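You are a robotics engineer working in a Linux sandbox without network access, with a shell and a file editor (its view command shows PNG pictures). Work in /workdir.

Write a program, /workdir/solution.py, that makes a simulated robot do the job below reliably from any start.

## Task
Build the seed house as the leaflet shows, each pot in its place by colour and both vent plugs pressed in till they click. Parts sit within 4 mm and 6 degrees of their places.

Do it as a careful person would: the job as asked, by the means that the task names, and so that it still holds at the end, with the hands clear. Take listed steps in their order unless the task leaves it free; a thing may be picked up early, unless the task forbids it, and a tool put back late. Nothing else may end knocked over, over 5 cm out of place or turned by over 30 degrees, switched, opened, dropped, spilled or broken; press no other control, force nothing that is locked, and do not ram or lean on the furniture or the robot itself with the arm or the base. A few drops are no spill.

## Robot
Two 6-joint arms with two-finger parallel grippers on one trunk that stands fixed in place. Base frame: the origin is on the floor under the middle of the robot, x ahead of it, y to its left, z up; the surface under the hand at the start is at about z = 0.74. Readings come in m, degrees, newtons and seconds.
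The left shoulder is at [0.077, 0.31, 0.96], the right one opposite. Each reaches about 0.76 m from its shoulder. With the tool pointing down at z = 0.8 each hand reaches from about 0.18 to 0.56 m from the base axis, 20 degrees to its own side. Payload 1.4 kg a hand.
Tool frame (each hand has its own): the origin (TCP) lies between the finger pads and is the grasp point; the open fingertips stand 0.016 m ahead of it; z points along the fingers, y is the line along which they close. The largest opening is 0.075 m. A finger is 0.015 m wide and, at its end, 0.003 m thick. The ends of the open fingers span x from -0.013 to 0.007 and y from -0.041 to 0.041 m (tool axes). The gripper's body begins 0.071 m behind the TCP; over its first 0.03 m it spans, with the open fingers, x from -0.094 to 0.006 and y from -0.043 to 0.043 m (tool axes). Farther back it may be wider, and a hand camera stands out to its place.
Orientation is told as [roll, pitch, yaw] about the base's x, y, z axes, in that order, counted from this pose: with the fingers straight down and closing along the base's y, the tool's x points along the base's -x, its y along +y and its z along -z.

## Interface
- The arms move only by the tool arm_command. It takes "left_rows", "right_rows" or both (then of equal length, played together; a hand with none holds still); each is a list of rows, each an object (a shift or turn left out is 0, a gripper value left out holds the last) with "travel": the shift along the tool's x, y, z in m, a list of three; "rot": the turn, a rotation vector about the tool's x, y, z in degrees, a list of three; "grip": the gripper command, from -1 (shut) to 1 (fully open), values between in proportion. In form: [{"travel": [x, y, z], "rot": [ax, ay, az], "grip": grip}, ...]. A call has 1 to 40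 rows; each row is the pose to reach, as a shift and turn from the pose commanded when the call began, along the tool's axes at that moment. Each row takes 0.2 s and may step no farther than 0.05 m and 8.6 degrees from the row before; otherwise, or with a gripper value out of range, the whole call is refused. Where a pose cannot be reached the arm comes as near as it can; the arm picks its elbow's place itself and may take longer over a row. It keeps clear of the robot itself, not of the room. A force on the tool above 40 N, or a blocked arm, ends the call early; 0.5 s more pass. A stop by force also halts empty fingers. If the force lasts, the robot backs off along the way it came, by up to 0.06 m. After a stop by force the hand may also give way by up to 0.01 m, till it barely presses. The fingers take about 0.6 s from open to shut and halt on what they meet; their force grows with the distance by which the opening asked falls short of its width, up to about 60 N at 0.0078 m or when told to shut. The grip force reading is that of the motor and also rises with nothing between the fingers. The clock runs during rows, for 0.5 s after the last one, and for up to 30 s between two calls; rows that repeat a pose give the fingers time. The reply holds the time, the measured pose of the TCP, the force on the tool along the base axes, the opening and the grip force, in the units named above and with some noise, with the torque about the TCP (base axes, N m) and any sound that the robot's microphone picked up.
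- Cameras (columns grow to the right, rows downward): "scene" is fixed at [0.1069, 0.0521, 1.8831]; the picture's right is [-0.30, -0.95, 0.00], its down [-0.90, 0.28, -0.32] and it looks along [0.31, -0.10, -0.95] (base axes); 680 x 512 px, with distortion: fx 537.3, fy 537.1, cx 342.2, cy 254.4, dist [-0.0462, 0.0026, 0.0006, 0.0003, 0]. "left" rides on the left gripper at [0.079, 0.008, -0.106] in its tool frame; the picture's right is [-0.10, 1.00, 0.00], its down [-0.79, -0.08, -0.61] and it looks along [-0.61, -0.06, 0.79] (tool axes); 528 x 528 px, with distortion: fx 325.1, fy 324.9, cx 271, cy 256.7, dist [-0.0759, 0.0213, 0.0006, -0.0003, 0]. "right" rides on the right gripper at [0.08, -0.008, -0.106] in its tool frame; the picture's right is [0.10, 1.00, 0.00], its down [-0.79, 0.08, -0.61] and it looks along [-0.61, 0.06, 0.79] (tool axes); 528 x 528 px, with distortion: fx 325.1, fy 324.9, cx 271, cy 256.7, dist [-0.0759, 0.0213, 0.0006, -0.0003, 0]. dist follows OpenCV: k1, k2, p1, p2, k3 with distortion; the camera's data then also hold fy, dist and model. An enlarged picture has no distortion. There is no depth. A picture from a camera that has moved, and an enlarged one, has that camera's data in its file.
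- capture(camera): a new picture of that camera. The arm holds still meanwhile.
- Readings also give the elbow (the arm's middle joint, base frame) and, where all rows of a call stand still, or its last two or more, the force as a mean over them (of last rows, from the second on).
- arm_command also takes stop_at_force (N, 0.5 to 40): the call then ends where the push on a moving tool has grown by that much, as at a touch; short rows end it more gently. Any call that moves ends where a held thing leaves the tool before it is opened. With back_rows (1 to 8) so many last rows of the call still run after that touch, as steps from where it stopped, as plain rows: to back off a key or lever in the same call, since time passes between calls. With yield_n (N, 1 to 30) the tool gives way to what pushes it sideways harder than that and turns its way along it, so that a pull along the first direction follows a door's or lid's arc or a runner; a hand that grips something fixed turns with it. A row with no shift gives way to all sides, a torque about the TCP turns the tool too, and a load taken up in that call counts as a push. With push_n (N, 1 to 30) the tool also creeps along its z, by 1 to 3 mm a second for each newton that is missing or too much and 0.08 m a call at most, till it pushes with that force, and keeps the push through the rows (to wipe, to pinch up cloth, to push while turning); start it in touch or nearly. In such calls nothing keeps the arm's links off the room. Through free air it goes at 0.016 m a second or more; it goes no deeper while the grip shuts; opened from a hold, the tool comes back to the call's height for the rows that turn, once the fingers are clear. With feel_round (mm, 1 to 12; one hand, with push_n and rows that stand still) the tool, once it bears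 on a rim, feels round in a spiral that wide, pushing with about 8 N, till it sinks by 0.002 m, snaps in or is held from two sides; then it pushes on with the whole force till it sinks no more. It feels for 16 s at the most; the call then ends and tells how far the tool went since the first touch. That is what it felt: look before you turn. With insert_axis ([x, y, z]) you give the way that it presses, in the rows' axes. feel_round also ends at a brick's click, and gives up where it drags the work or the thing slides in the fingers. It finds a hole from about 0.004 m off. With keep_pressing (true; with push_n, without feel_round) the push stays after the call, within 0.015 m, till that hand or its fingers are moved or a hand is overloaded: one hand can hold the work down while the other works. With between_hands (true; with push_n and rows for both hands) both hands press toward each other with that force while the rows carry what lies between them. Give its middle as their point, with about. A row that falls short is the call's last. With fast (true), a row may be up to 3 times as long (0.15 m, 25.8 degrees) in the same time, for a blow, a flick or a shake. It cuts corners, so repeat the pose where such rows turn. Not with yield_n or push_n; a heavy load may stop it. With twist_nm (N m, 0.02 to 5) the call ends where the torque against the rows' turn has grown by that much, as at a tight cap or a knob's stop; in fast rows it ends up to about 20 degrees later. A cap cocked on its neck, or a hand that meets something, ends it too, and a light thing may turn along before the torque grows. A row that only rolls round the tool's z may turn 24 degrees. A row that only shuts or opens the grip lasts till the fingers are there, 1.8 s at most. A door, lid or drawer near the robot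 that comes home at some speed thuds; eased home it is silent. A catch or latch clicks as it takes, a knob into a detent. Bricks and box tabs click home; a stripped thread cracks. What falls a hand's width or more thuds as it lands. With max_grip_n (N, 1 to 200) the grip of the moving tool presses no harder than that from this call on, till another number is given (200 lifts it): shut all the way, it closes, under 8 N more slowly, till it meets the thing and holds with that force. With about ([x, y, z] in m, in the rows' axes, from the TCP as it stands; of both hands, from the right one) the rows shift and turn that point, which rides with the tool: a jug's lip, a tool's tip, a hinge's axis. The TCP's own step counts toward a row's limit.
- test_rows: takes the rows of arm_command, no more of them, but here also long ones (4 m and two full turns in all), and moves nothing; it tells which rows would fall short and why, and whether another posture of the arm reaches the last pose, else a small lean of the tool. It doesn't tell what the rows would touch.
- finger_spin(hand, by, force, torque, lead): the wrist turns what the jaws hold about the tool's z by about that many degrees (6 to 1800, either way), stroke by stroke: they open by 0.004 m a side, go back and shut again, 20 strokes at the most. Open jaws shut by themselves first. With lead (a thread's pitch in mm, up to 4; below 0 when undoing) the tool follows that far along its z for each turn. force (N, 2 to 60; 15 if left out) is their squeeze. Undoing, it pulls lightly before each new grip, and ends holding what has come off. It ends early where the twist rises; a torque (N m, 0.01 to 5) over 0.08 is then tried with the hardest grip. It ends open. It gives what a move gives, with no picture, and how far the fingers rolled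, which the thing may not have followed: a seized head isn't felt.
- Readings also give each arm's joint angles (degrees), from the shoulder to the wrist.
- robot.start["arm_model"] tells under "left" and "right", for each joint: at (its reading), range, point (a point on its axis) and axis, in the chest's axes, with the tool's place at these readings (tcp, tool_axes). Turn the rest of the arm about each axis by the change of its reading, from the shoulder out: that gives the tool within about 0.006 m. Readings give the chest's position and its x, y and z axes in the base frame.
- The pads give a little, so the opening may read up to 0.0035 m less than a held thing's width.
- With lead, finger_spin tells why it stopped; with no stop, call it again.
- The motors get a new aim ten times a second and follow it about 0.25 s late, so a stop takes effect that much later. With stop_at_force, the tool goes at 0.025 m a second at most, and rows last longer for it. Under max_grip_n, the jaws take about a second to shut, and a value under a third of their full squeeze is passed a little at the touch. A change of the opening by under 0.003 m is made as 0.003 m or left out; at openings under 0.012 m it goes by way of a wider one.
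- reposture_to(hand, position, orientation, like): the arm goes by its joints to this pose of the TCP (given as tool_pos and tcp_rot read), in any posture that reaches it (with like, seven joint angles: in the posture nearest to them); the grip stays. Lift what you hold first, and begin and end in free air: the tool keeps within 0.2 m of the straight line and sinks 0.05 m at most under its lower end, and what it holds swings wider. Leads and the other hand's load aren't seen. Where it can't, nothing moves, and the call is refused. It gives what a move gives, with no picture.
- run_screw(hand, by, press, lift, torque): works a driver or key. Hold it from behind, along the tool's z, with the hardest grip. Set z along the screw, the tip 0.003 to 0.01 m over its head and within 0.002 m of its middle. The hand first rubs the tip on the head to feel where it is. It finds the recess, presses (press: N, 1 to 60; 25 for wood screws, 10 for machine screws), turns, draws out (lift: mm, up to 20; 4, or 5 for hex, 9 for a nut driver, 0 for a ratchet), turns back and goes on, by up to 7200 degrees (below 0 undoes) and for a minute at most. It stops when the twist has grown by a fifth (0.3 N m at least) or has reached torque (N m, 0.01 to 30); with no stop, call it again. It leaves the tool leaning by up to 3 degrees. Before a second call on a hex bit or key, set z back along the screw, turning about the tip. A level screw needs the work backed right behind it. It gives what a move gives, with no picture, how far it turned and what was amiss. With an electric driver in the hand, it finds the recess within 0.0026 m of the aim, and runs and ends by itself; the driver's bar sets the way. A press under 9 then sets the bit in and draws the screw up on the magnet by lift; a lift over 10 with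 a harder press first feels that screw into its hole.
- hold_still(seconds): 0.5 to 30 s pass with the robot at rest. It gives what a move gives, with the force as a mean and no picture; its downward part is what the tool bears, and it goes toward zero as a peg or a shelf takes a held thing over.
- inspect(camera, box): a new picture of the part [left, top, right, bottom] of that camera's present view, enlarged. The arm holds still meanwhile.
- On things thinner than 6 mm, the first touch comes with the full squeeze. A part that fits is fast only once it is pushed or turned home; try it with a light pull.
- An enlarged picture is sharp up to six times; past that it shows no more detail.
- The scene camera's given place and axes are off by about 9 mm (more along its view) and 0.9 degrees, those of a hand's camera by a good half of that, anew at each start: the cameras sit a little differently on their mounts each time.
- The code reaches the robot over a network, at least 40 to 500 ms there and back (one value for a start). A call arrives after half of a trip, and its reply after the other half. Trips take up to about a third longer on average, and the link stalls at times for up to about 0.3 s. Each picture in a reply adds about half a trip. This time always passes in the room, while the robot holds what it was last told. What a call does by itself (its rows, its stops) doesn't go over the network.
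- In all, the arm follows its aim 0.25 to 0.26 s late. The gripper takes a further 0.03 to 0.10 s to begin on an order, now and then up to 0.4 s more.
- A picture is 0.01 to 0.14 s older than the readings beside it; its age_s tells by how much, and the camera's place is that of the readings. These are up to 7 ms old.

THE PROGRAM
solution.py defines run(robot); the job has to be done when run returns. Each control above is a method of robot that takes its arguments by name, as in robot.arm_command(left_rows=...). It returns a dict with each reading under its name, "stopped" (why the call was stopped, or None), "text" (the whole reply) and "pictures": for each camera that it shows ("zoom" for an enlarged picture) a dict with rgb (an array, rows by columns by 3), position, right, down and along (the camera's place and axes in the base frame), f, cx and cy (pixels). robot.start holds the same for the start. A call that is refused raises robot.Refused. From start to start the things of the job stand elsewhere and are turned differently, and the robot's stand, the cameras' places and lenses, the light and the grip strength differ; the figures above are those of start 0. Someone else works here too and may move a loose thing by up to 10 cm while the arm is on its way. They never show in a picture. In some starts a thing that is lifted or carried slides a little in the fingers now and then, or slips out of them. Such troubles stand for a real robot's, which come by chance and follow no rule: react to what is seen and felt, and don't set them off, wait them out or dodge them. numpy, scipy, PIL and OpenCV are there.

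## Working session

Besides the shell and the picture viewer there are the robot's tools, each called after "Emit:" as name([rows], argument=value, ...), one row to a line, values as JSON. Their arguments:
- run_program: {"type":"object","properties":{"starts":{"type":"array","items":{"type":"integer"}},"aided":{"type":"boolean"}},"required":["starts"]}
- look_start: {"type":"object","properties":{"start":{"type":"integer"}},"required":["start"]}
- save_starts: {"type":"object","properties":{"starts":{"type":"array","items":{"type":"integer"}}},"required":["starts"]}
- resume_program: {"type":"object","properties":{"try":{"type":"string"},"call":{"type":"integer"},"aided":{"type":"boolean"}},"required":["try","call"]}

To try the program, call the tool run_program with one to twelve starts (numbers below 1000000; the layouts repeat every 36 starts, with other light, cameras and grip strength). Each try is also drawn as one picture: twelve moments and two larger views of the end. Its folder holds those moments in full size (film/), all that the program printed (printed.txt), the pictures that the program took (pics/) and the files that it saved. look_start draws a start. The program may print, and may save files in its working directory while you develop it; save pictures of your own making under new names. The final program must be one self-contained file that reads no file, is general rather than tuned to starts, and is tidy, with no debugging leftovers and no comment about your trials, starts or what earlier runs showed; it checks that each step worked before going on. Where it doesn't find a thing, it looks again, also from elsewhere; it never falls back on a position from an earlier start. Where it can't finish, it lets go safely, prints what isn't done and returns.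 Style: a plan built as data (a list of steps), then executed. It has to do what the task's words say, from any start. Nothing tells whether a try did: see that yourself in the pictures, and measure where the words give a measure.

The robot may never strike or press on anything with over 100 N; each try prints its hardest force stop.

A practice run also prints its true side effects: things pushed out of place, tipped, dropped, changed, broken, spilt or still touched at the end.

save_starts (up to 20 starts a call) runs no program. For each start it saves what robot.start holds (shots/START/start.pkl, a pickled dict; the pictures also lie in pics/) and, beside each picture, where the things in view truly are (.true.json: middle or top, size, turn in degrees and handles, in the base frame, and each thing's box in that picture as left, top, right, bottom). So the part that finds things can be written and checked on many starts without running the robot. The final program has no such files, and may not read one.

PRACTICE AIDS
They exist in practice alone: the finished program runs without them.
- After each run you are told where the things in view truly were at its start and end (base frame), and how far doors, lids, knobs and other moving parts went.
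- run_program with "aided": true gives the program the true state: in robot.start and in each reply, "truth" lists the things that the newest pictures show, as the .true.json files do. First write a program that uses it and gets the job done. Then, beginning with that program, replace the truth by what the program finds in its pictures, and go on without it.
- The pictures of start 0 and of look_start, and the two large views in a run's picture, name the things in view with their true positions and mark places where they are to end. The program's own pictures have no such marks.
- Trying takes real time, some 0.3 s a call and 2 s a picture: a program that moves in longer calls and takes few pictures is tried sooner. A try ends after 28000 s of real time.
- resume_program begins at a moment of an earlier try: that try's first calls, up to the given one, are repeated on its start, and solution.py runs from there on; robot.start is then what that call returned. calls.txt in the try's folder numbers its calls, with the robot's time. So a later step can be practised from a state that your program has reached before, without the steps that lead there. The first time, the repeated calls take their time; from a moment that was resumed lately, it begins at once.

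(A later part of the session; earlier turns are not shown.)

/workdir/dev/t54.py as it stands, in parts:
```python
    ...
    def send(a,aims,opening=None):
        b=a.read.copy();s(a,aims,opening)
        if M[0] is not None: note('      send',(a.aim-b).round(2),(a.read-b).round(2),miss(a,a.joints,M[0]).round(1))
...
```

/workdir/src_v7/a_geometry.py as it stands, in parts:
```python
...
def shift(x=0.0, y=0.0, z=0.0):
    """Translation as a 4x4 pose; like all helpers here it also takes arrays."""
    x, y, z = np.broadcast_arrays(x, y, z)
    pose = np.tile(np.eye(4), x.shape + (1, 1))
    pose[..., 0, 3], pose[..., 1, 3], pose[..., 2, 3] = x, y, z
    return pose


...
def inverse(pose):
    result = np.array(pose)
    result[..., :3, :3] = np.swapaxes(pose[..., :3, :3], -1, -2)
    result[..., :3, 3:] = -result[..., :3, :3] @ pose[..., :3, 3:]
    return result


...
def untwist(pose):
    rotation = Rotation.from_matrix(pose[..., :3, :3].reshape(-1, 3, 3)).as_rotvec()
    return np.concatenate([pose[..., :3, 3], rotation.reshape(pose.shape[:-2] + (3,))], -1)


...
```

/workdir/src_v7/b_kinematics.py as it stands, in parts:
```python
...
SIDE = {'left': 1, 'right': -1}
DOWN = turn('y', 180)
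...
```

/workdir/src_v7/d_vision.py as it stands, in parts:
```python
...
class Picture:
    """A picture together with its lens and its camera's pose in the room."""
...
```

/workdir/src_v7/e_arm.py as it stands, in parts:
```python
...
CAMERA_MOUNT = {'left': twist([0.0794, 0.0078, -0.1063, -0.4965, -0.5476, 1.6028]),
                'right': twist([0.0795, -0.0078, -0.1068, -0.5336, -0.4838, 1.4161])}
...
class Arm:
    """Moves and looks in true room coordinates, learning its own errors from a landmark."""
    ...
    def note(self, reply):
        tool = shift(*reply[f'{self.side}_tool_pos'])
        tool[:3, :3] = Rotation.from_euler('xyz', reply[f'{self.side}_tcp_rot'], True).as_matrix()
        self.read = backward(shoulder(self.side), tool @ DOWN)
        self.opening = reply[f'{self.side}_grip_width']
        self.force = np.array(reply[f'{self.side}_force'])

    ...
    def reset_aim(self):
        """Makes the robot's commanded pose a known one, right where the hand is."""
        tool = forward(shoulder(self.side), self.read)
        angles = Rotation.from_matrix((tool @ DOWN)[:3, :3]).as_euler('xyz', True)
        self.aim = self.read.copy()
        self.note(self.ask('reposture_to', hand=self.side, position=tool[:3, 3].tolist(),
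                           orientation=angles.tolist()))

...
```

```bash
cd /workdir; ls shots | tr '\n' ' '; cat src/a_geometry.py src/b_kinematics.py; cat dev/harness.py; ls runs/050_start167 | head -30; ls runs/050_start167/pics | head -5; head -5 runs/050_start167/calls.txt | cut -c1-300
```

```text
0 1 10 11 12 13 14 15 16 17 18 19 2 20 21 22 23 24 25 26 27 28 29 3 30 31 32 33 34 35 4 5 6 7 8 9 """Build the seed house with a two-armed robot whose joints are soft and badly zeroed."""
import contextlib
import copy
import itertools
from dataclasses import dataclass, field

import cv2
import numpy as np
from scipy.optimize import least_squares, linear_sum_assignment
from scipy.spatial import ConvexHull
from scipy.spatial.transform import Rotation

TABLE = 0.74


class Trouble(Exception):
    """A step did not come off."""


# ---------------------------------------------------------------- geometry (m, degrees)

def shift(x=0.0, y=0.0, z=0.0):
    """Translation as a 4x4 pose; like all helpers here it also takes arrays."""
    x, y, z = np.broadcast_arrays(x, y, z)
    pose = np.tile(np.eye(4), x.shape + (1, 1))
    pose[..., 0, 3], pose[..., 1, 3], pose[..., 2, 3] = x, y, z
    return pose


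def turn(axis, degrees):
    """Rotation about the axis 'x', 'y' or 'z' as a 4x4 pose."""
    angle = np.radians(degrees)
    i, j = {'x': (1, 2), 'y': (2, 0), 'z': (0, 1)}[axis]
    pose = np.tile(np.eye(4), np.shape(angle) + (1, 1))
    pose[..., i, i] = pose[..., j, j] = np.cos(angle)
    pose[..., j, i] = np.sin(angle)
    pose[..., i, j] = -np.sin(angle)
    return pose


def inverse(pose):
    result = np.array(pose)
    result[..., :3, :3] = np.swapaxes(pose[..., :3, :3], -1, -2)
    result[..., :3, 3:] = -result[..., :3, :3] @ pose[..., :3, 3:]
    return result


def apply(pose, points):
    return np.asarray(points) @ np.swapaxes(pose[..., :3, :3], -1, -2) + (
        pose[..., None, :3, 3] if np.ndim(points) > 1 else pose[..., :3, 3])


def twist(vector):
    """Pose from a shift and a rotation vector in radians."""
    vector = np.asarray(vector, float)
    pose = shift(vector[..., 0], vector[..., 1], vector[..., 2])
    rotation = Rotation.from_rotvec(vector[..., 3:].reshape(-1, 3)).as_matrix()
    pose[..., :3, :3] = rotation.reshape(vector.shape[:-1] + (3, 3))
    return pose


def untwist(pose):
    rotation = Rotation.from_matrix(pose[..., :3, :3].reshape(-1, 3, 3)).as_rotvec()
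    return np.concatenate([pose[..., :3, 3], rotation.reshape(pose.shape[:-2] + (3,))], -1)


def adjoint(pose):
    """Carries a small twist from the frame of the pose to the frame it is given in."""
    rotation, place = pose[:3, :3], pose[:3, 3]
    return np.block([[rotation, np.cross(place, rotation.T).T], [np.zeros((3, 3)), rotation]])


def norm(vectors):
    return np.linalg.norm(vectors, axis=-1)


def unit(vectors):
    return vectors / np.maximum(norm(vectors)[..., None], 1e-12)


def heading(pose):
    return np.degrees(np.arctan2(pose[..., 1, 0], pose[..., 0, 0]))


def tilt(pose):
    return np.degrees(np.arccos(np.clip(pose[..., 2, 2], -1, 1)))


def standing(x, y, yaw=0.0, z=TABLE):
    return shift(x, y, z) @ turn('z', yaw)


def spread(across, height, lean, yaw):
    """Covariance of a pose in its own frame, from deviations in m and degrees."""
    return np.diag(np.square([across, across, height, *np.radians([lean, lean, yaw])]))


# ---------------------------------------------------------------- the arms' build

SIDE = {'left': 1, 'right': -1}
DOWN = turn('y', 180)
UPPER_ARM, FOREARM, ELBOW_RISE, WRIST, HAND, HAND_DROP = 0.264, 0.245, 0.06, 0.074, 0.1663, 0.044
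JOINT_LOW = np.array([-110, -85, 20, -88, -88, -118])
JOINT_HIGH = np.array([110, 118, 170, 88, 88, 118])
FRICTION_LAG = np.array([0.23, 0.92, 0.62, 0.54, 0.48, 0.44])
STIFFNESS = np.array([80, 80, 80, 10, 10, 10])  # N m per radian, roughly
OPENING = 0.075


def shoulder(side):
    return np.array([0.06, 0.3 * SIDE[side], 0.96])


def link_frames(root, q):
    """Frames after each joint (swing, shoulder, elbow, pitch, yaw, roll), then the tool's."""
    steps = [shift(*root) @ turn('z', q[..., 0]),
             shift(0.02) @ turn('y', q[..., 1]),
             shift(z=UPPER_ARM) @ turn('y', q[..., 2] - 90),
             shift(FOREARM, 0, ELBOW_RISE) @ turn('y', q[..., 3]),
             shift(WRIST) @ turn('z', q[..., 4]),
             turn('x', q[..., 5]),
             shift(HAND, 0, -HAND_DROP) @ turn('y', 90)]
    return list(itertools.accumulate(steps, np.matmul))


def forward(root, q):
    return link_frames(root, q)[-1]


def backward(root, tool):
    """Joint angles for a tool pose; out of reach, the elbow's angle runs past its limit."""
    x, y, z = (tool[..., :3, i] for i in range(3))
    wrist = tool[..., :3, 3] - HAND * z - HAND_DROP * x - root
    swing = np.arctan2(wrist[..., 1], wrist[..., 0])
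    cos, sin = np.cos(swing), np.sin(swing)
    pitch = np.arctan2(-z[..., 2], z[..., 0] * cos + z[..., 1] * sin)
    out = np.hypot(wrist[..., 0], wrist[..., 1]) - 0.02 - WRIST * np.cos(pitch)
    up = wrist[..., 2] + WRIST * np.sin(pitch)
    far, lower = np.hypot(out, up), np.hypot(FOREARM, ELBOW_RISE)
    bend = np.clip((UPPER_ARM ** 2 + far ** 2 - lower ** 2) / (2 * UPPER_ARM * far), -1, 1)
    rise = np.arctan2(up, out) + np.arccos(bend)
    fore = np.arctan2(ELBOW_RISE, FOREARM) - np.arctan2(up - UPPER_ARM * np.sin(rise),
                                                        out - UPPER_ARM * np.cos(rise))
    top = np.stack([np.sin(pitch) * cos, np.sin(pitch) * sin, np.cos(pitch)], -1)
    beyond = 10 * np.maximum(far - UPPER_ARM - lower, 0)
    return np.degrees(np.stack([
        swing, np.pi / 2 - rise, fore + rise - beyond, pitch - fore,
        np.arcsin(np.clip(z[..., 1] * cos - z[..., 0] * sin, -1, 1)),
        np.arctan2((y * top).sum(-1), -(x * top).sum(-1))], -1))


def joint_room(q):
    """Degrees left to the nearest joint limit."""
    return np.minimum(q - JOINT_LOW, JOINT_HIGH - q).min(-1)


def gravity_load(q):
    """Rough torques of the arm's own weight on shoulder and elbow."""
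    fore = np.radians(q[..., 1] + q[..., 2] - 90)
    elbow = 4.9 * np.cos(fore) + 1.4 * np.sin(fore) + 1.3 * np.cos(fore + np.radians(q[..., 3]))
    return np.stack([elbow + 8.4 * np.sin(np.radians(q[..., 1])), elbow], -1)


import pickle,time,json,sys,os,traceback
np.set_printoptions(precision=2,suppress=True,linewidth=170)
def mm(T): return (untwist(T)*np.r_[[1000]*3,[57.3]*3]).round(1)
def note(*a): print('%4d'%CALLS[0],*a,file=open('trace.txt','a'))
CALLS=[0];FITS=[0];WORLD=[]
def kind_of(shape): return next((v.name for v in list(globals().values()) if isinstance(v,Kind) and v.shape is shape),'?')
_fit_pose=fit_pose
def fit_pose(pictures,shape,guess,doubt,blinds=(),tries=4):
    fit=_fit_pose(pictures,shape,guess,doubt,blinds,tries);name=kind_of(shape)
    note('      fit',name,round(fit.agreement,2),fit.points,mm(inverse(guess)@fit.pose),'#%d'%FITS[0])
    ps=[{k:v for k,v in vars(p).items() if k not in('maps','rgb')}|{'rgb':cv2.imencode('.jpg',p.rgb,[cv2.IMWRITE_JPEG_QUALITY,95])[1]} for p in pictures]
    pickle.dump(dict(pics=ps,kind=name,shape=vars(shape) if name=='?' else None,guess=guess,doubt=doubt,fit=fit.pose,agreement=fit.agreement,blinds=list(blinds)),open('fits.pkl','ab'));FITS[0]+=1
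    return fit
def all_kinds(): return {v.name:v for v in globals().values() if isinstance(v,Kind)}
def save_state(W,name):
    st=dict(arms={h:{k:v for k,v in vars(a).items() if k not in('robot','load','reply')} for h,a in W.arms.items()},load={h:W.things.index(a.load) if a.load else None for h,a in W.arms.items()},
        things=[dict(vars(t),kind=t.kind.name,size=t.kind.blocks[0].size) for t in W.things],calls=CALLS[0],table=W.table)
    pickle.dump(st,open(name+'.pkl','wb'));note('STATE',name)
def load_state(robot,path):
    st=pickle.load(open(path,'rb'));W=World(robot);K=all_kinds();W.things=[]
    for t in st['things']:
        size=t.pop('size');W.things.append(Thing(**dict(t,kind=K.get(t['kind']) or fixture(t['kind'],size))))
    CALLS[0]=st['calls'];W.base=W.all(BASE)[0];W.table=st['table']
    for h,a in W.arms.items():
        a.__dict__.update(st['arms'][h]);a.load=None if st['load'][h] is None else W.things[st['load'][h]]
    return W
class Counted:
    def __init__(s,r): s.r=r;s.start=r.start;s.Refused=r.Refused
    def __getattr__(s,k):
        f=getattr(s.r,k)
        def g(**kw):
            CALLS[0]+=1;r=f(**kw)
            odd=[l for l in r['text'].split('\n') if l and not l.startswith(('left_','right_','chest','time_s','left joints','right joints'))] if k not in('capture','inspect') else []
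            if odd or r['stopped']: note('  !',k,r['stopped'],odd)
            return r
        return g
_init=Trouble.__init__
def _trouble(self,*a): note('  TROUBLE',*a);_init(self,*a)
Trouble.__init__=_trouble
def traced(name,show):
    f=globals()[name]
    def g(*a,**k):
        r=f(*a,**k);show(r,*a,**k);return r
    globals()[name]=g
calls.txt
film
film.png
fits.pkl
pics
printed.txt
s119.pkl
s1384.pkl
s140.pkl
s1454.pkl
s161.pkl
s181.pkl
s1854.pkl
s1875.pkl
s1901.pkl
s1928.pkl
s1958.pkl
s1985.pkl
s206.pkl
s2228.pkl
s2407.pkl
s2791.pkl
s2934.pkl
s2987.pkl
s2988.pkl
s34.pkl
s53.pkl
s55.pkl
s67.pkl
s7.pkl
000_left.json
000_left.png
000_right.json
000_right.png
000_scene.json
1 1.0 s reposture_to
2 1.4 s capture
3 3.0 s reposture_to
4 3.4 s capture
5 8.6 s arm_command
```

Emit:
save_starts(starts=[167,160,157,154,140])

```text
shots/167: start.pkl, pics/000_scene.true.json, pics/000_right.true.json, pics/000_left.true.json
shots/160: start.pkl, pics/000_scene.true.json, pics/000_right.true.json, pics/000_left.true.json
shots/157: start.pkl, pics/000_scene.true.json, pics/000_right.true.json, pics/000_left.true.json
shots/154: start.pkl, pics/000_scene.true.json, pics/000_right.true.json, pics/000_left.true.json
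shots/140: start.pkl, pics/000_scene.true.json, pics/000_right.true.json, pics/000_left.true.json
```

```bash
cd /workdir; cat > dev/mount.py <<'E'
import sys,pickle,glob,json
exec(''.join(open(f).read() for f in sorted(glob.glob('src/[a-e]_*.py'))))
np.set_printoptions(precision=2,suppress=True,linewidth=170)
for s in sorted(map(int,__import__('os').listdir('shots'))):
    st=pickle.load(open(f'shots/{s}/start.pkl','rb'))
    row=[]
    for side in SIDE:
        tool=shift(*st[f'{side}_tool_pos']);tool[:3,:3]=Rotation.from_euler('xyz',st[f'{side}_tcp_rot'],True).as_matrix();tool=tool@DOWN
        p=Picture(st['pictures'][side])
        d=untwist(inverse(CAMERA_MOUNT[side])@inverse(tool)@p.pose)*np.r_[[1000]*3,[57.3]*3]
        row.append(d)
    print(s,*row,st['chest position'])
E
python3 dev/mount.py
```

```text
0 [ 0.26  0.16  0.19  0.05  0.09 -0.14] [-0.06  0.17 -0.06  0.01  0.12 -0.02] [0.0001, 0.0, 0.9601]
1 [ 0.35 -0.43 -0.22  0.1  -0.02 -0.09] [ 0.22  0.12  0.17  0.06  0.   -0.05] [-0.0, -0.0001, 0.9601]
2 [-0.41 -0.1   0.   -0.07  0.1  -0.08] [-0.18  0.    0.12 -0.01  0.04 -0.11] [0.0, -0.0001, 0.96]
3 [ 0.1  -0.31 -0.43 -0.01  0.03 -0.08] [ 0.16 -0.01 -0.27  0.03 -0.04 -0.06] [0.0001, -0.0, 0.96]
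4 [ 0.14 -0.6  -0.45 -0.03  0.08  0.  ] [ 0.39 -0.12 -0.28 -0.05  0.06 -0.03] [-0.0, -0.0, 0.9598]
5 [-0.05 -0.05 -0.29 -0.02  0.08 -0.06] [ 0.03 -0.37 -0.27 -0.06  0.06  0.03] [-0.0, 0.0, 0.9601]
6 [-0.09  0.08  0.28  0.11  0.18 -0.03] [-0.14  0.1  -0.08  0.04  0.2   0.05] [-0.0, -0.0, 0.9602]
7 [-0.5  -0.38  0.03 -0.07  0.06  0.01] [-0.22 -0.03 -0.51 -0.06 -0.   -0.08] [-0.0002, -0.0002, 0.9601]
8 [-0.16 -0.68 -0.35 -0.05  0.08 -0.01] [ 0.17 -0.22  0.14 -0.09  0.02  0.03] [-0.0, -0.0, 0.96]
9 [-0.08  0.27 -0.02  0.06  0.08 -0.07] [-0.1   0.48  0.29  0.07  0.04 -0.02] [0.0, 0.0, 0.9601]
10 [ 0.4  -0.02 -0.01  0.05  0.06  0.  ] [ 0.09  0.02 -0.14  0.03  0.02  0.06] [0.0, -0.0001, 0.9601]
11 [ 0.08 -0.5  -0.47 -0.02 -0.02 -0.11] [ 0.04 -0.05 -0.33  0.02 -0.08 -0.07] [-0.0, -0.0, 0.96]
12 [-0.54 -0.04  0.36  0.02  0.01 -0.09] [ 0.1   0.09  0.13 -0.02 -0.03 -0.1 ] [-0.0001, 0.0001, 0.9601]
13 [-0.44  0.26  0.3   0.01  0.01 -0.05] [-0.07  0.01  0.01  0.05  0.07 -0.02] [-0.0002, -0.0002, 0.9601]
14 [-0.1   0.47  0.4   0.03  0.01 -0.11] [ 0.03 -0.03 -0.02 -0.04  0.   -0.05] [0.0, -0.0001, 0.9601]
15 [ 0.27 -0.47 -0.42 -0.01  0.08 -0.12] [ 0.08 -0.06 -0.37  0.04  0.07 -0.05] [-0.0001, -0.0001, 0.9599]
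16 [-0.18 -0.57 -0.15 -0.09  0.03 -0.04] [ 0.05 -0.   -0.13 -0.04 -0.02 -0.07] [-0.0001, 0.0002, 0.9598]
17 [ 0.24 -0.33 -0.11 -0.03  0.07 -0.12] [ 0.18 -0.12  0.14 -0.04  0.07 -0.11] [0.0002, -0.0002, 0.9598]
18 [-0.02 -0.81 -0.3  -0.06  0.03 -0.06] [ 0.03  0.09 -0.29 -0.02  0.04 -0.08] [0.0, 0.0, 0.9601]
19 [-0.19 -0.44 -0.21 -0.04 -0.05 -0.06] [-0.01  0.27 -0.12 -0.   -0.01 -0.07] [-0.0, -0.0, 0.96]
20 [ 0.26 -0.37 -0.37  0.06  0.02 -0.09] [ 0.31 -0.16 -0.23  0.07  0.02 -0.05] [0.0002, 0.0001, 0.96]
21 [ 0.81 -0.23 -0.34 -0.02  0.01 -0.06] [ 0.4  -0.08 -0.06 -0.07  0.04 -0.09] [0.0001, 0.0001, 0.9602]
22 [ 0.29 -0.27 -0.11 -0.03  0.1  -0.06] [ 0.   -0.27  0.12  0.06  0.08  0.02] [0.0, -0.0001, 0.9601]
23 [-0.45  0.14 -0.29 -0.01  0.1  -0.05] [-0.39  0.14 -0.33  0.01  0.06 -0.01] [0.0001, 0.0, 0.96]
24 [-0.26 -0.28  0.19 -0.    0.01 -0.02] [-0.14  0.18  0.08  0.05 -0.04  0.01] [0.0001, -0.0, 0.9599]
25 [ 0.3  -0.5  -0.29 -0.04  0.01 -0.05] [ 0.23 -0.12 -0.36 -0.02 -0.05 -0.  ] [-0.0, -0.0001, 0.9599]
26 [-0.4   0.18 -0.15 -0.02 -0.01  0.05] [-0.39 -4.42 -0.02 -0.01 -0.01 -0.  ] [-0.0002, -0.0002, 0.96]
27 [ 0.29  0.25  0.16 -0.06  0.01 -0.05] [-0.14  0.16  0.39 -0.04  0.04 -0.01] [-0.0, 0.0001, 0.9601]
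28 [-0.65 -0.14  0.05 -0.07 -0.07  0.06] [ 0.06  0.07  0.04 -0.07 -0.09  0.05] [0.0, 0.0001, 0.9598]
29 [-0.86  0.2   0.13 -0.09 -0.02  0.04] [-0.15 -0.22 -0.29 -0.09 -0.08  0.1 ] [-0.0001, 0.0002, 0.96]
30 [-0.41 -0.12  0.01 -0.02  0.07  0.01] [-0.17  0.06  0.11  0.01  0.03  0.02] [-0.0003, 0.0, 0.9601]
31 [-0.3  -0.12 -0.1   0.08 -0.03 -0.01] [-0.11 -0.35 -0.07  0.04  0.03  0.  ] [0.0001, 0.0, 0.96]
32 [-0.26 -0.68 -0.16 -0.14  0.02 -0.16] [ 0.28 -0.2  -0.07 -0.09 -0.06 -0.04] [-0.0001, -0.0002, 0.9599]
33 [-0.38  0.27  0.34 -0.02  0.08 -0.04] [ 0.09  0.2   0.18 -0.07  0.05 -0.01] [-0.0001, -0.0001, 0.96]
34 [-0.4   0.02  0.08 -0.02  0.04 -0.09] [-0.16 -0.12  0.18 -0.04  0.04 -0.07] [-0.0, 0.0, 0.96]
35 [-0.51  0.01  0.39  0.02  0.05 -0.08] [-0.23  0.19  0.16  0.    0.05 -0.06] [0.0001, -0.0001, 0.96]
140 [-0.75  0.12  0.09 -0.04  0.15  0.01] [-0.18 -0.25 -0.2  -0.07  0.07  0.07] [-0.0001, 0.0003, 0.9598]
154 [ 0.45 -0.33 -0.06  0.11 -0.03 -0.1 ] [ 0.32  0.15 -0.01  0.1  -0.08 -0.03] [0.0, -0.0, 0.9598]
157 [ 0.5  -0.14  0.09 -0.01  0.   -0.05] [ 0.14  0.18  0.05 -0.01  0.02 -0.07] [0.0001, 0.0, 0.96]
160 [-0.47 -0.05 -0.03  0.1  -0.02 -0.14] [-0.26  0.09  0.37  0.08  0.04 -0.1 ] [-0.0002, 0.0, 0.9599]
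167 [-0.32  0.1   3.22  0.02  0.04 -0.09] [-0.13 -0.09  3.79  0.01  0.07  0.01] [-0.0002, -0.0, 0.96]
```

```bash
cd /workdir; cat src/g_survey.py; cat > dev/t55.py <<'E'
def run(robot):
    def res(reply,side,pic):
        tool=shift(*reply[f'{side}_tool_pos']);tool[:3,:3]=Rotation.from_euler('xyz',reply[f'{side}_tcp_rot'],True).as_matrix();tool=tool@DOWN
        return untwist(inverse(CAMERA_MOUNT[side])@inverse(tool)@Picture(pic).pose)*np.r_[[1000]*3,[57.3]*3]
    for side in SIDE:
        note(side,'start',res(robot.start,side,robot.start['pictures'][side]))
        for k in range(3):
            r=robot.hold_still(seconds=0.5);c=robot.capture(camera=side)
            note(side,res(r,side,c['pictures'][side]),[k for k in c if k.startswith(side)] if k==0 else '')
        a=Arm(robot,side);a.reset_aim();a.send([a.read+[10,-5,5,-10,10,20]]*4)
        for k in range(2):
            r=robot.hold_still(seconds=0.5);c=robot.capture(camera=side)
            note(side,'moved',res(r,side,c['pictures'][side]))
    note({k:v for k,v in c['pictures'][side].items() if k!='rgb'})
E
dev/mk.sh dev/t55.py; cat dev/mk.sh
```

```text
# ---------------------------------------------------------------- finding the things

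def lattice(xs, ys, zs):
    return np.array(list(itertools.product(xs, ys, zs)), float)


def frame_points(length, width, z, step):
    return outline(rectangle(length, width, z=z), step)[:, :3]


def ring(radius, z):
    return circle(radius, z=z, count=12)[:, :3]


def pane_marks(kind):
    end, top = kind.blocks[0].size[0] / 2, PANE_HEIGHT - 0.002
    return ('green', lattice(np.linspace(0.008 - end, end - 0.008, 8), [0], [top]),
            np.vstack([lattice([-end - 0.014, end + 0.014], [0], [top]),
                       lattice([0], [-0.018, 0.018], [top])]))


RACK, HOLDER = fixture('rack', (0.11, 0.17, 0.024)), fixture('holder', (0.2, 0.05, 0.026))
LEAFLET = Kind('leaflet', Shape(outline(rectangle(0.297, 0.42), 0.01),
                                [box((0.295, 0.418, 0.001), z=-0.001)]),
               [Block((0.297, 0.42, 0.15), -0.15)])
# For each kind a tint, points that show it and points around that do not.
MARKS = {
    BASE: ('green', lattice(np.linspace(-0.113, 0.113, 6), np.linspace(-0.083, 0.083, 4), [0.028]),
           frame_points(0.29, 0.23, 0.028, 0.06)),
    ROOF: ('green', np.vstack([frame_points(0.222, 0.155, 0.012, 0.04),
                               lattice([-0.04, 0, 0.04], [0], [0.012])]),
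           np.vstack([frame_points(0.27, 0.21, 0.012, 0.06),
                      lattice(np.linspace(-0.08, 0.08, 5), [-0.045, 0.045], [0.012])])),
    POT: ('green', ring(0.007, 0.046), ring(0.024, 0.046)),
    PLUG: ('red', ring(0.009, 0.012), ring(0.03, 0.012)),
    POST: ('white', np.vstack([lattice([-0.005, 0.005], [-0.005, 0.005], [0.124]), [(0, 0, 0.07)]]),
           lattice([0], [-0.026, 0.026], [0.124])),
    LONG_PANE: pane_marks(LONG_PANE), SHORT_PANE: pane_marks(SHORT_PANE),
    LEAFLET: ('white', frame_points(0.277, 0.4, 0, 0.07), frame_points(0.33, 0.45, 0, 0.07))}


@dataclass(eq=False)
class Group:
    """Parts that stand on the table together."""
    parts: list       # of kinds and their poses
    yaws: range       # to try
    agreement: float  # of its edges with a picture, from which on it counts as seen
    count: int = 1

    def missing(self, world):
        return self.count - len(world.all(self.parts[0][0]))


GROUPS = {group.parts[0][0]: group for group in [
    Group([(BASE, shift())], range(0, 180, 4), 0.55),
    Group([(LEAFLET, shift(z=0.129) @ turn('y', -60))], range(-40, 41, 3), 0.55),
    Group([(ROOF, shift())], range(0, 180, 4), 0.55),
    Group([(RACK, shift())] + [(kind, shift(0, 0.036 * i - 0.054, 0.006)) for i, kind in enumerate(
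        [LONG_PANE, LONG_PANE, SHORT_PANE, SHORT_PANE])], range(0, 360, 3), 0.55),
    Group([(HOLDER, shift())] + [(POST, shift(0.052 * i - 0.078, 0, 0.006)) for i in range(4)],
          range(0, 180, 3), 0.55),
    Group([(POT, shift())], range(1), 0.6, 6),
    Group([(PLUG, shift())], range(1), 0.5, 2)]}
HUES = {'orange': 23, 'yellow': 46, 'blue': -140}
SURVEY_SPOTS = {'left': [(0.3, 0.25), (0.6, 0.2), (0.6, 0.48), (0.35, 0.52)],
                'right': [(0.3, 0), (0.58, -0.05), (0.42, -0.2), (0.48, -0.4), (0.28, -0.36)]}
AROUND = [(0, 0), (-0.06, 0.08), (0.06, -0.08), (-0.06, -0.08), (0.06, 0.08)]
CELL, RIM = 0.004, 68
CELLS = np.stack(np.meshgrid(np.arange(0.14 - RIM * CELL, 0.86 + RIM * CELL, CELL),
                             np.arange(-0.6 - RIM * CELL, 0.74 + RIM * CELL, CELL),
                             [TABLE], indexing='ij'), -1)[:, :, 0]


def top_view(pictures, tint, height):
    """How much the pictures speak for this tint at a height over each cell of the table."""
    view = np.zeros(CELLS.shape[:2], np.float32)
    for picture in pictures:
        towards = CELLS + [0, 0, height] - picture.pose[:3, 3]
        weight = np.clip(2 * towards[..., 2] ** 2 / (towards ** 2).sum(-1) - 0.5, 0, 1)
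        steep = weight > 0
        view[steep] += weight[steep] * picture.tinted(tint, CELLS[steep] + [0, 0, height])
    return view


def candidates(pictures, group):
    """Poses on the table at which the tints fit a group, the best first."""
    points, keys, weights = zip(*[
        (point, (MARKS[kind][0], round(point[2], 3)), sign / len(marks) / len(group.parts))
        for kind, place in group.parts if kind in MARKS
        for sign, marks in zip((1, -1), MARKS[kind][1:]) for point in apply(place, marks)])
    views = {key: top_view(pictures, *key) for key in set(keys)}
    rows, columns = np.array(CELLS.shape[:2]) - 2 * RIM
    best, best_yaw = np.zeros((2, rows, columns), np.float32)
    for yaw in group.yaws:
        cells = np.round(apply(turn('z', yaw), points)[:, :2] / CELL).astype(int) + RIM
        score = sum(weight * views[key][i:i + rows, j:j + columns]
                    for key, weight, (i, j) in zip(keys, weights, np.clip(cells, 0, 2 * RIM)))
        score = cv2.GaussianBlur(score, (0, 0), 0.8)
        best, best_yaw = np.maximum(best, score), np.where(score > best, yaw, best_yaw)
    peaks = np.argwhere((best > 0.2) & (best == cv2.dilate(best, np.ones((9, 9)))))
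    return [standing(*CELLS[i + RIM, j + RIM, :2], best_yaw[i, j])
            for i, j in sorted(peaks, key=lambda peak: -best[tuple(peak)])]


def best_views(world, pictures, thing):
    """Fits of a thing in the three pictures that show most of it from nearest by."""
    points, blinds = apply(thing.pose, thing.kind.shape.edges[:, :3]), world.blinds([thing])

    def shown(picture):
        eye = picture.pose[:3, 3]
        share = np.mean(picture.covers(picture.project(points))
                        & ~hidden(eye, points, picture.blinds + blinds))
        return (share > 0.45) * share ** 2 / norm(eye - thing.pose[:3, 3])

    for picture in sorted(filter(shown, pictures), key=shown, reverse=True)[:3]:
        yield picture, world.measure(thing, [picture], spread(0.004, 0.001, 0.3, 2), tries=1)


def sightings(world, pictures, group, near=None):
    """Poses at which the pictures show a group where nothing is known to be."""
    kind, misses = group.parts[0][0], 0
    if not kind.round:
        kind = Kind('group', joined([(part.shape, place) for part, place in group.parts
                                     if part in MARKS]), [])
    guesses = [guess for guess in candidates(pictures, group)
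               if near is None or norm((guess - near)[:2, 3]) < 0.13 + 0.02 * len(pictures)]
    for guess in guesses[:60]:
        known = [thing for thing in world.resting() if len(thing.kind.shape.edges)]
        middle = guess[:3, 3] + [0, 0, 0.01]
        if misses > 24 or any(thing.distance(middle) < 0.015 for thing in known):
            continue
        for _, fit in best_views(world, pictures, Thing(kind, guess)):
            if fit.agreement > group.agreement:
                yield standing(*fit.pose[:2, 3], heading(fit.pose))
                break
            misses += 1


def detect(world, pictures, group):
    """Adds to the world what the pictures show of a group; tells whether that is all of it."""
    for pose in itertools.islice(sightings(world, pictures, group), group.missing(world)):
        world.things += [Thing(kind, pose @ place) for kind, place in group.parts]
    return not group.missing(world)


def hue(picture, pose):
    """The hue in degrees of a pot's rim and wall."""
    wall = [(0.0211, 0.0462), (0.0222, 0.043), (0.0222, 0.039), (0.0202, 0.028), (0.019, 0.02)]
    points = apply(pose, np.vstack([circle(radius, z=z)[:, :3] for radius, z in wall]))
    points = points[~hidden(picture.pose[:3, 3], points, placed(POT.shape.solids, pose))]
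    red, green, blue = np.median(sample(picture.rgb, picture.project(points)[None])[0], 0)
    return np.degrees(np.arctan2(np.sqrt(3) * (green - blue), 2 * red - green - blue))


def name_colours(world):
    """Gives each colour to the two pots whose hues fit it best."""
    pots, names = world.all(POT), 2 * list(HUES)
    misfit = [[-np.cos(np.radians(pot.hue - HUES[name])) for name in names] for pot in pots]
    for index, name in zip(*linear_sum_assignment(misfit)):
        pots[index].colour = names[name]


def look_at(world, arm, x, y):
    """A picture of the table around a spot, from well above."""
    def liking(joints, towards):
        return 25 * (arm.tool_at(joints) @ arm.mount)[:, 2, 3] - 4 * towards[:, 2]

    world.park(world.other(arm))
    world.go_to_see(arm, apply(standing(x, y), rectangle(0.16, 0.16)), liking=liking,
                    near=0.27, far=0.6)
    return world.look(arm)[0]


def looks_at(world, arm, spots):
    """Pictures of those spots that the hand can get to see."""
    for x, y in spots:
        with contextlib.suppress(Trouble):
            yield look_at(world, arm, x, y)


def wake(world):
    """Learns how each camera sits on its hand, trying other backgrounds if need be."""
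    for arm in world.arms.values():
        arm.reset_aim()
        for _ in range(6):
            if arm.find_fingers(arm.look()):
                break
            world.travel(arm, arm.joints - [6 * SIDE[arm.side], 0, 0, 5, 0, 0])
        else:
            raise Trouble(f'the {arm.side} camera does not show the fingers')


def find_base(world):
    for arm in reversed(world.arms.values()):
        for picture in looks_at(world, arm, np.add((0.42, 0.03), AROUND)):
            if detect(world, [picture], GROUPS[BASE]):
                world.base = world.all(BASE)[0]
                return
    raise Trouble('the base is not to be found')


def sight_base(world, arm):
    """Looks at the base from where the arm's errors are least known, and refits them."""
    base = world.base
    points = apply(base.pose, rectangle(0.22, 0.16, z=BASE_SIZE[2]))
    for _ in range(4):
        world.go_to_see(arm, points, [base], near=0.2, far=0.42,
                        liking=lambda joints, towards: arm.ignorance(joints) - 3 * towards[:, 2])
        pictures = world.look(arm)
        fit = world.measure(base, pictures, spread(0.008, 0.002, 0.3, 2))
        if fit.agreement > 0.6:
            arm.sight(pictures[0], fit)
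            base.pose = calibrate([arm for arm in world.arms.values() if arm.sightings], fit.pose)
            return
    raise base.missing()


def learn_errors(world):
    for arm in world.arms.values():
        arm.sightings = []
    for arm in reversed(world.arms.values()):
        world.park(world.other(arm))
        for _ in range(6):
            sight_base(world, arm)


def table_extent(world, pictures):
    """Two corners of what is surely table: as far as things stand and, in front, as wood shows."""
    points = np.vstack([apply(thing.pose, thing.kind.balls()[:, :3]) for thing in world.things
                        if thing.kind in GROUPS and thing.kind is not LEAFLET])[:, :2]
    low, high = points.min(0), points.max(0)
    wood = top_view(pictures, 'wood', 0)[:, np.abs(CELLS[0, :, 1]) < 0.22]
    votes = (wood > 0).sum(1) - 2 * (wood < 0).sum(1) - 5
    rows = np.flatnonzero(np.abs(CELLS[:, 0, 0] - low[0] + 0.05) < 0.052)[::-1]
    low[0] = CELLS[rows[np.argmax(np.cumsum(votes[rows]))], 0, 0]
    return low, high


def find_parts(world):
    """Looks the table over, from other places each time, till all things are found."""
    pictures = []
    for offset in AROUND[:4]:
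        for side, spots in SURVEY_SPOTS.items():
            pictures += looks_at(world, world.arms[side], np.add(spots, offset))
        if all([detect(world, pictures, group) for group in GROUPS.values()]):
            break
    missing = [kind.name for kind, group in GROUPS.items() if group.missing(world)]
    if missing:
        raise Trouble('not found: ' + ', '.join(missing))
    for pot in world.all(POT):
        picture, fit = max(best_views(world, pictures, pot), key=lambda view: view[1].agreement)
        pot.hue = hue(picture, fit.pose)
    name_colours(world)
    world.table = table_extent(world, pictures)
    world.things = [thing for thing in world.things if thing.kind not in (UNSEEN, FAR_SIDE)]


def face_contrast(world, arm, pose):
    """How many times brighter than its ends the middle of the base's -y side is in this pose."""
    face = lattice(np.linspace(-0.11, 0.11, 45), [-BASE_SIZE[1] / 2 - 0.001], [0.009, 0.014, 0.019])
    inward, wanted = pose[:3, 1], np.vstack([face[::7], face[::7] + [0, 0.1, 0.02]])
    world.park(world.other(arm))
    world.go_to_see(arm, apply(pose, wanted), [world.base],
                    lambda _, towards: 8 * np.minimum(towards @ inward, 0.7))
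    picture = world.look(arm)[0]
    world.register([picture], ON_TABLE)
    points, eye = apply(pose, face), picture.pose[:3, 3]
    shown = ~hidden(eye, points, picture.blinds + world.blinds([world.base]))
    middle, ends = shown & (np.abs(face[:, 0]) < 0.04), shown & (np.abs(face[:, 0]) > 0.06)
    if min(middle.sum(), ends.sum()) <= 15 or unit(pose[:3, 3] - eye) @ inward <= 0.3:
        raise Trouble("the base's side is hidden")
    red = sample(picture.rgb, picture.project(points)[None])[0, :, 0] + 15.0
    return np.percentile(red[middle], 70) / np.percentile(red[ends], 70)


def read_label(world):
    """Turns the base's frame so that the side with the bright label is that of its -y."""
    views = [(arm, pose) for arm in world.arms.values() for pose in BASE.alike(world.base.pose)]
    views.sort(key=lambda view: unit(view[0].root - view[1][:3, 3]) @ view[1][:3, 1])
    for arm, pose in 2 * views:
        with contextlib.suppress(Trouble):
            contrast = face_contrast(world, arm, pose)
            if abs(contrast - 2) > 0.4:
                world.base.pose = pose @ turn('z', 180 * (contrast < 2))
                return
    raise Trouble("the base's label is not to be seen")


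def find_again(world, thing):
    """Looks for a thing where it was last known and around there, from one place after another."""
    kind, last = thing.kind, thing.pose
    movers = [other for other in world.things if other is thing or other.built_in and kind is BASE]
    parts = [(other.kind, inverse(last) @ other.pose) for other in movers]
    group = Group(parts, range(1) if kind.round else range(0, 360, 4), 0.6)
    arms = sorted(world.arms.values(),
                  key=lambda arm: norm(arm.root - last[:3, 3]) + 0.3 * (arm.load is not None))
    pictures = []
    for arm in arms:
        for picture in looks_at(world, arm, last[:2, 3] + AROUND):
            pictures.append(picture)
            fit = world.measure(thing, [picture], FROM_AFAR)
            pose = fit.pose if fit.agreement > 0.6 and fit.points > 30 else None
            if pose is None and (kind.round or kind in (BASE, ROOF)):
                rest = world.with_only(world.resting(movers))
                pose = next(sightings(rest, pictures, group, last), None)
            if pose is not None:
                pose = min(kind.alike(pose), key=lambda turned: stride(last, turned)[1])
                for other, (_, place) in zip(movers, parts):
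                    other.pose = pose @ place
                thing.lost = False
                return
    raise Trouble(f'the {thing} is not to be found')


#!/bin/bash
cd /workdir; cat src/[a-y]_*.py dev/harness.py "$@" > solution.py; python3 -c "import ast;ast.parse(open('solution.py').read())"
```

Emit:
run_program(starts=[167,26,29])

```text
start 167: the program ran to its end; ended at 26 s after 24 calls; force stops 0; side effects: none; picture: runs/053_start167/film.png
truly, at the start (base frame, m): seed house base middle [0.503, -0.016, 0.754], turned -90.0 degrees; seedling pot middle [0.354, 0.0, 0.763], turned -35.0 degrees; seedling pot middle [0.559, 0.182, 0.763], turned -22.0 degrees; seedling pot middle [0.337, 0.23, 0.763], turned -150.0 degrees; seedling pot middle [0.518, 0.29, 0.763], turned 61.0 degrees; seedling pot middle [0.441, 0.293, 0.763], turned 74.0 degrees; seedling pot middle [0.412, 0.19, 0.763], turned 1.0 degrees; corner post middle [0.494, -0.383, 0.808], turned -82.0 degrees; corner post middle [0.546, -0.376, 0.808], turned -82.0 degrees; corner post middle [0.443, -0.391, 0.808], turned -82.0 degrees; corner post middle [0.391, -0.398, 0.808], turned -82.0 degrees; long pane middle [0.534, -0.292, 0.796], turned -3.0 degrees; long pane middle [0.536, -0.256, 0.796], turned -3.0 degrees; short pane middle [0.538, -0.22, 0.796], turned -3.0 degrees; short pane middle [0.539, -0.184, 0.796], turned -3.0 degrees; seed house roof middle [0.496, 0.501, 0.758], turned 44.0 degrees
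truly, at the end (base frame, m): seed house base middle [0.503, -0.016, 0.754], turned -90.0 degrees; seedling pot middle [0.354, 0.0, 0.763], turned -35.0 degrees; seedling pot middle [0.559, 0.182, 0.763], turned -22.0 degrees; seedling pot middle [0.337, 0.23, 0.763], turned -150.0 degrees; seedling pot middle [0.518, 0.29, 0.763], turned 61.0 degrees; seedling pot middle [0.441, 0.293, 0.763], turned 74.0 degrees; seedling pot middle [0.412, 0.19, 0.763], turned 1.0 degrees; corner post middle [0.494, -0.383, 0.808], turned -82.0 degrees; corner post middle [0.546, -0.376, 0.808], turned -82.0 degrees; corner post middle [0.443, -0.391, 0.808], turned -82.0 degrees; corner post middle [0.391, -0.398, 0.808], turned -82.0 degrees; long pane middle [0.534, -0.292, 0.796], turned -3.0 degrees; long pane middle [0.536, -0.256, 0.796], turned -3.0 degrees; short pane middle [0.538, -0.22, 0.796], turned -3.0 degrees; short pane middle [0.539, -0.184, 0.796], turned -3.0 degrees; seed house roof middle [0.496, 0.501, 0.758], turned 44.0 degrees

start 26: the program ran to its end; ended at 26 s after 24 calls; force stops 0; side effects: none; picture: runs/053_start26/film.png
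truly, at the start (base frame, m): seed house base middle [0.47, 0.042, 0.754], turned -95.0 degrees; seedling pot middle [0.262, 0.052, 0.763], turned -179.0 degrees; seedling pot middle [0.473, 0.228, 0.763], turned -37.0 degrees; seedling pot middle [0.279, 0.297, 0.763], turned -129.0 degrees; seedling pot middle [0.462, 0.316, 0.763], turned -144.0 degrees; seedling pot middle [0.282, 0.181, 0.763], turned 85.0 degrees; seedling pot middle [0.387, 0.263, 0.763], turned 164.0 degrees; corner post middle [0.388, -0.354, 0.808], turned -105.0 degrees; corner post middle [0.438, -0.367, 0.808], turned -105.0 degrees; corner post middle [0.337, -0.341, 0.808], turned -105.0 degrees; corner post middle [0.287, -0.328, 0.808], turned -105.0 degrees; long pane middle [0.412, -0.244, 0.796], turned -9.0 degrees; long pane middle [0.417, -0.208, 0.796], turned -9.0 degrees; short pane middle [0.423, -0.172, 0.796], turned -9.0 degrees; short pane middle [0.429, -0.137, 0.796], turned -9.0 degrees; seed house roof middle [0.437, 0.471, 0.758], turned 5.0 degrees
truly, at the end (base frame, m): seed house base middle [0.47, 0.042, 0.754], turned -95.0 degrees; seedling pot middle [0.262, 0.052, 0.763], turned -179.0 degrees; seedling pot middle [0.473, 0.228, 0.763], turned -37.0 degrees; seedling pot middle [0.462, 0.316, 0.763], turned -144.0 degrees; seedling pot middle [0.282, 0.181, 0.763], turned 85.0 degrees; seedling pot middle [0.387, 0.263, 0.763], turned 164.0 degrees; corner post middle [0.388, -0.354, 0.808], turned -105.0 degrees; corner post middle [0.337, -0.341, 0.808], turned -105.0 degrees; corner post middle [0.287, -0.328, 0.808], turned -105.0 degrees; long pane middle [0.412, -0.244, 0.796], turned -9.0 degrees; long pane middle [0.417, -0.208, 0.796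], turned -9.0 degrees; short pane middle [0.423, -0.172, 0.796], turned -9.0 degrees; short pane middle [0.429, -0.137, 0.796], turned -9.0 degrees; seed house roof middle [0.437, 0.471, 0.758], turned 5.0 degrees; vent plug middle [0.593, 0.219, 0.752], turned -102.0 degrees; vent plug middle [0.607, 0.303, 0.752], turned -61.0 degrees

start 29: the program ran to its end; ended at 22 s after 24 calls; force stops 0; side effects: none; picture: runs/053_start29/film.png
truly, at the start (base frame, m): seed house base middle [0.388, 0.013, 0.754], turned -1.0 degrees; seedling pot middle [0.219, 0.148, 0.763], turned -88.0 degrees; seedling pot middle [0.481, 0.173, 0.763], turned -72.0 degrees; seedling pot middle [0.228, 0.219, 0.763], turned -47.0 degrees; seedling pot middle [0.465, 0.279, 0.763], turned 102.0 degrees; seedling pot middle [0.409, 0.185, 0.763], turned 103.0 degrees; seedling pot middle [0.305, 0.184, 0.763], turned 97.0 degrees; corner post middle [0.362, -0.324, 0.808], turned -90.0 degrees; corner post middle [0.414, -0.324, 0.808], turned -90.0 degrees; corner post middle [0.31, -0.324, 0.808], turned -90.0 degrees; corner post middle [0.258, -0.323, 0.808], turned -94.0 degrees; long pane middle [0.397, -0.237, 0.796], turned 6.0 degrees; long pane middle [0.394, -0.202, 0.796], turned 6.0 degrees; short pane middle [0.39, -0.166, 0.796], turned 6.0 degrees; short pane middle [0.387, -0.13, 0.796], turned 6.0 degrees; seed house roof middle [0.381, 0.458, 0.758], turned 81.0 degrees
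truly, at the end (base frame, m): seed house base middle [0.388, 0.013, 0.754], turned -1.0 degrees; seedling pot middle [0.219, 0.148, 0.763], turned -88.0 degrees; seedling pot middle [0.481, 0.173, 0.763], turned -72.0 degrees; seedling pot middle [0.228, 0.219, 0.763], turned -47.0 degrees; seedling pot middle [0.465, 0.279, 0.763], turned 102.0 degrees; seedling pot middle [0.409, 0.185, 0.763], turned 103.0 degrees; seedling pot middle [0.305, 0.184, 0.763], turned 97.0 degrees; corner post middle [0.362, -0.324, 0.808], turned -90.0 degrees; corner post middle [0.414, -0.324, 0.808], turned -90.0 degrees; corner post middle [0.31, -0.324, 0.808], turned -90.0 degrees; corner post middle [0.258, -0.323, 0.808], turned -94.0 degrees; long pane middle [0.397, -0.237, 0.796], turned 6.0 degrees; long pane middle [0.394, -0.202, 0.796], turned 6.0 degrees; short pane middle [0.39, -0.166, 0.796], turned 6.0 degrees; short pane middle [0.387, -0.13, 0.796], turned 6.0 degrees; seed house roof middle [0.381, 0.458, 0.758], turned 81.0 degrees
```

```bash
cd /workdir; for s in 167 26 29; do echo == $s; grep -v "  ! " runs/053_start$s/trace.txt | cut -c1-700; done
```

```text
== 167
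   0 left start [-0.32  0.1   3.22  0.02  0.04 -0.09]
   0 left [-0.22  0.1   3.22  0.02  0.03 -0.11] []
   0 left [-0.22  0.1   3.22  0.02  0.03 -0.11] 
   0 left [-0.22  0.1   3.22  0.02  0.03 -0.11] 
   0 left moved [-0.11  0.18  3.28  0.08  0.02 -0.09]
   0 left moved [-0.13  0.03  3.21 -0.02  0.04 -0.09]
   0 right start [-0.13 -0.09  3.79  0.01  0.07  0.01]
   0 right [-0.14 -0.03  3.71  0.02  0.07 -0.02] []
   0 right [-0.14 -0.03  3.71  0.02  0.07 -0.02] 
   0 right [-0.14 -0.03  3.71  0.02  0.07 -0.01] 
   0 right moved [-0.06  0.12  3.52 -0.05  0.04  0.02]
   0 right moved [ 0.01  0.3   3.59  0.05 -0.03 -0.03]
   0 {'position': array([ 0.21, -0.42,  1.11]), 'right': array([0.06, 1.  , 0.07]), 'down': array([ 0.64, -0.09,  0.76]), 'along': array([ 0.77,  0.  , -0.64]), 'f': 325.1, 'cx': 271.0, 'cy': 256.7, 'fy': 324.9, 'dist': array([-0.08,  0.02,  0.  , -0.  ,  0.  ]), 'model': 'radial', 'age_s': 0.04}
== 26
   0 left start [-0.4   0.18 -0.15 -0.02 -0.01  0.05]
   0 left [-0.3   0.17 -0.16 -0.02 -0.01  0.02] []
   0 left [-0.3   0.17 -0.16 -0.02 -0.01  0.02] 
   0 left [-0.3   0.17 -0.16 -0.02 -0.01  0.03] 
   0 left moved [-0.7   0.01 -0.02 -0.03  0.04 -0.  ]
   0 left moved [-0.8   0.04 -0.01 -0.03  0.05 -0.01]
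   0 right start [-0.39 -4.42 -0.02 -0.01 -0.01 -0.  ]
   0 right [-0.28 -4.43 -0.16 -0.03 -0.03  0.01] []
   0 right [-0.28 -4.43 -0.16 -0.03 -0.03  0.01] 
   0 right [-0.29 -4.35 -0.09 -0.03 -0.03  0.01] 
   0 right moved [ 0.23 -4.2   0.18  0.03  0.03  0.02]
   0 right moved [ 0.24 -4.13  0.25  0.04  0.03  0.02]
   0 {'position': array([ 0.24, -0.1 ,  1.07]), 'right': array([0.06, 0.97, 0.22]), 'down': array([ 0.75, -0.19,  0.64]), 'along': array([ 0.66,  0.13, -0.74]), 'f': 325.1, 'cx': 271.0, 'cy': 256.7, 'fy': 324.9, 'dist': array([-0.08,  0.02,  0.  , -0.  ,  0.  ]), 'model': 'radial', 'age_s': 0.046}
== 29
   0 left start [-0.86  0.2   0.13 -0.09 -0.02  0.04]
   0 left [-0.85  0.28  0.19 -0.08 -0.03  0.02] []
   0 left [-0.85  0.28  0.19 -0.08 -0.03  0.02] 
   0 left [-0.85  0.28  0.19 -0.08 -0.03  0.02] 
   0 left moved [-0.32  0.15  0.07 -0.12 -0.06  0.05]
   0 left moved [-0.3   0.23  0.   -0.12 -0.06  0.05]
   0 right start [-0.15 -0.22 -0.29 -0.09 -0.08  0.1 ]
   0 right [-0.15 -0.22 -0.29 -0.1  -0.09  0.09] []
   0 right [-0.15 -0.22 -0.29 -0.1  -0.09  0.09] 
   0 right [-0.15 -0.22 -0.29 -0.1  -0.09  0.09] 
   0 right moved [-0.17 -0.19 -0.12 -0.11 -0.02  0.07]
   0 right moved [-0.17 -0.11 -0.05 -0.1  -0.02  0.07]
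   0 {'position': array([ 0.19, -0.09,  1.07]), 'right': array([0.05, 0.97, 0.22]), 'down': array([ 0.77, -0.18,  0.61]), 'along': array([ 0.64,  0.14, -0.76]), 'f': 325.1, 'cx': 271.0, 'cy': 256.7, 'fy': 324.9, 'dist': array([-0.08,  0.02,  0.  , -0.  ,  0.  ]), 'model': 'radial', 'age_s': 0.109}
```

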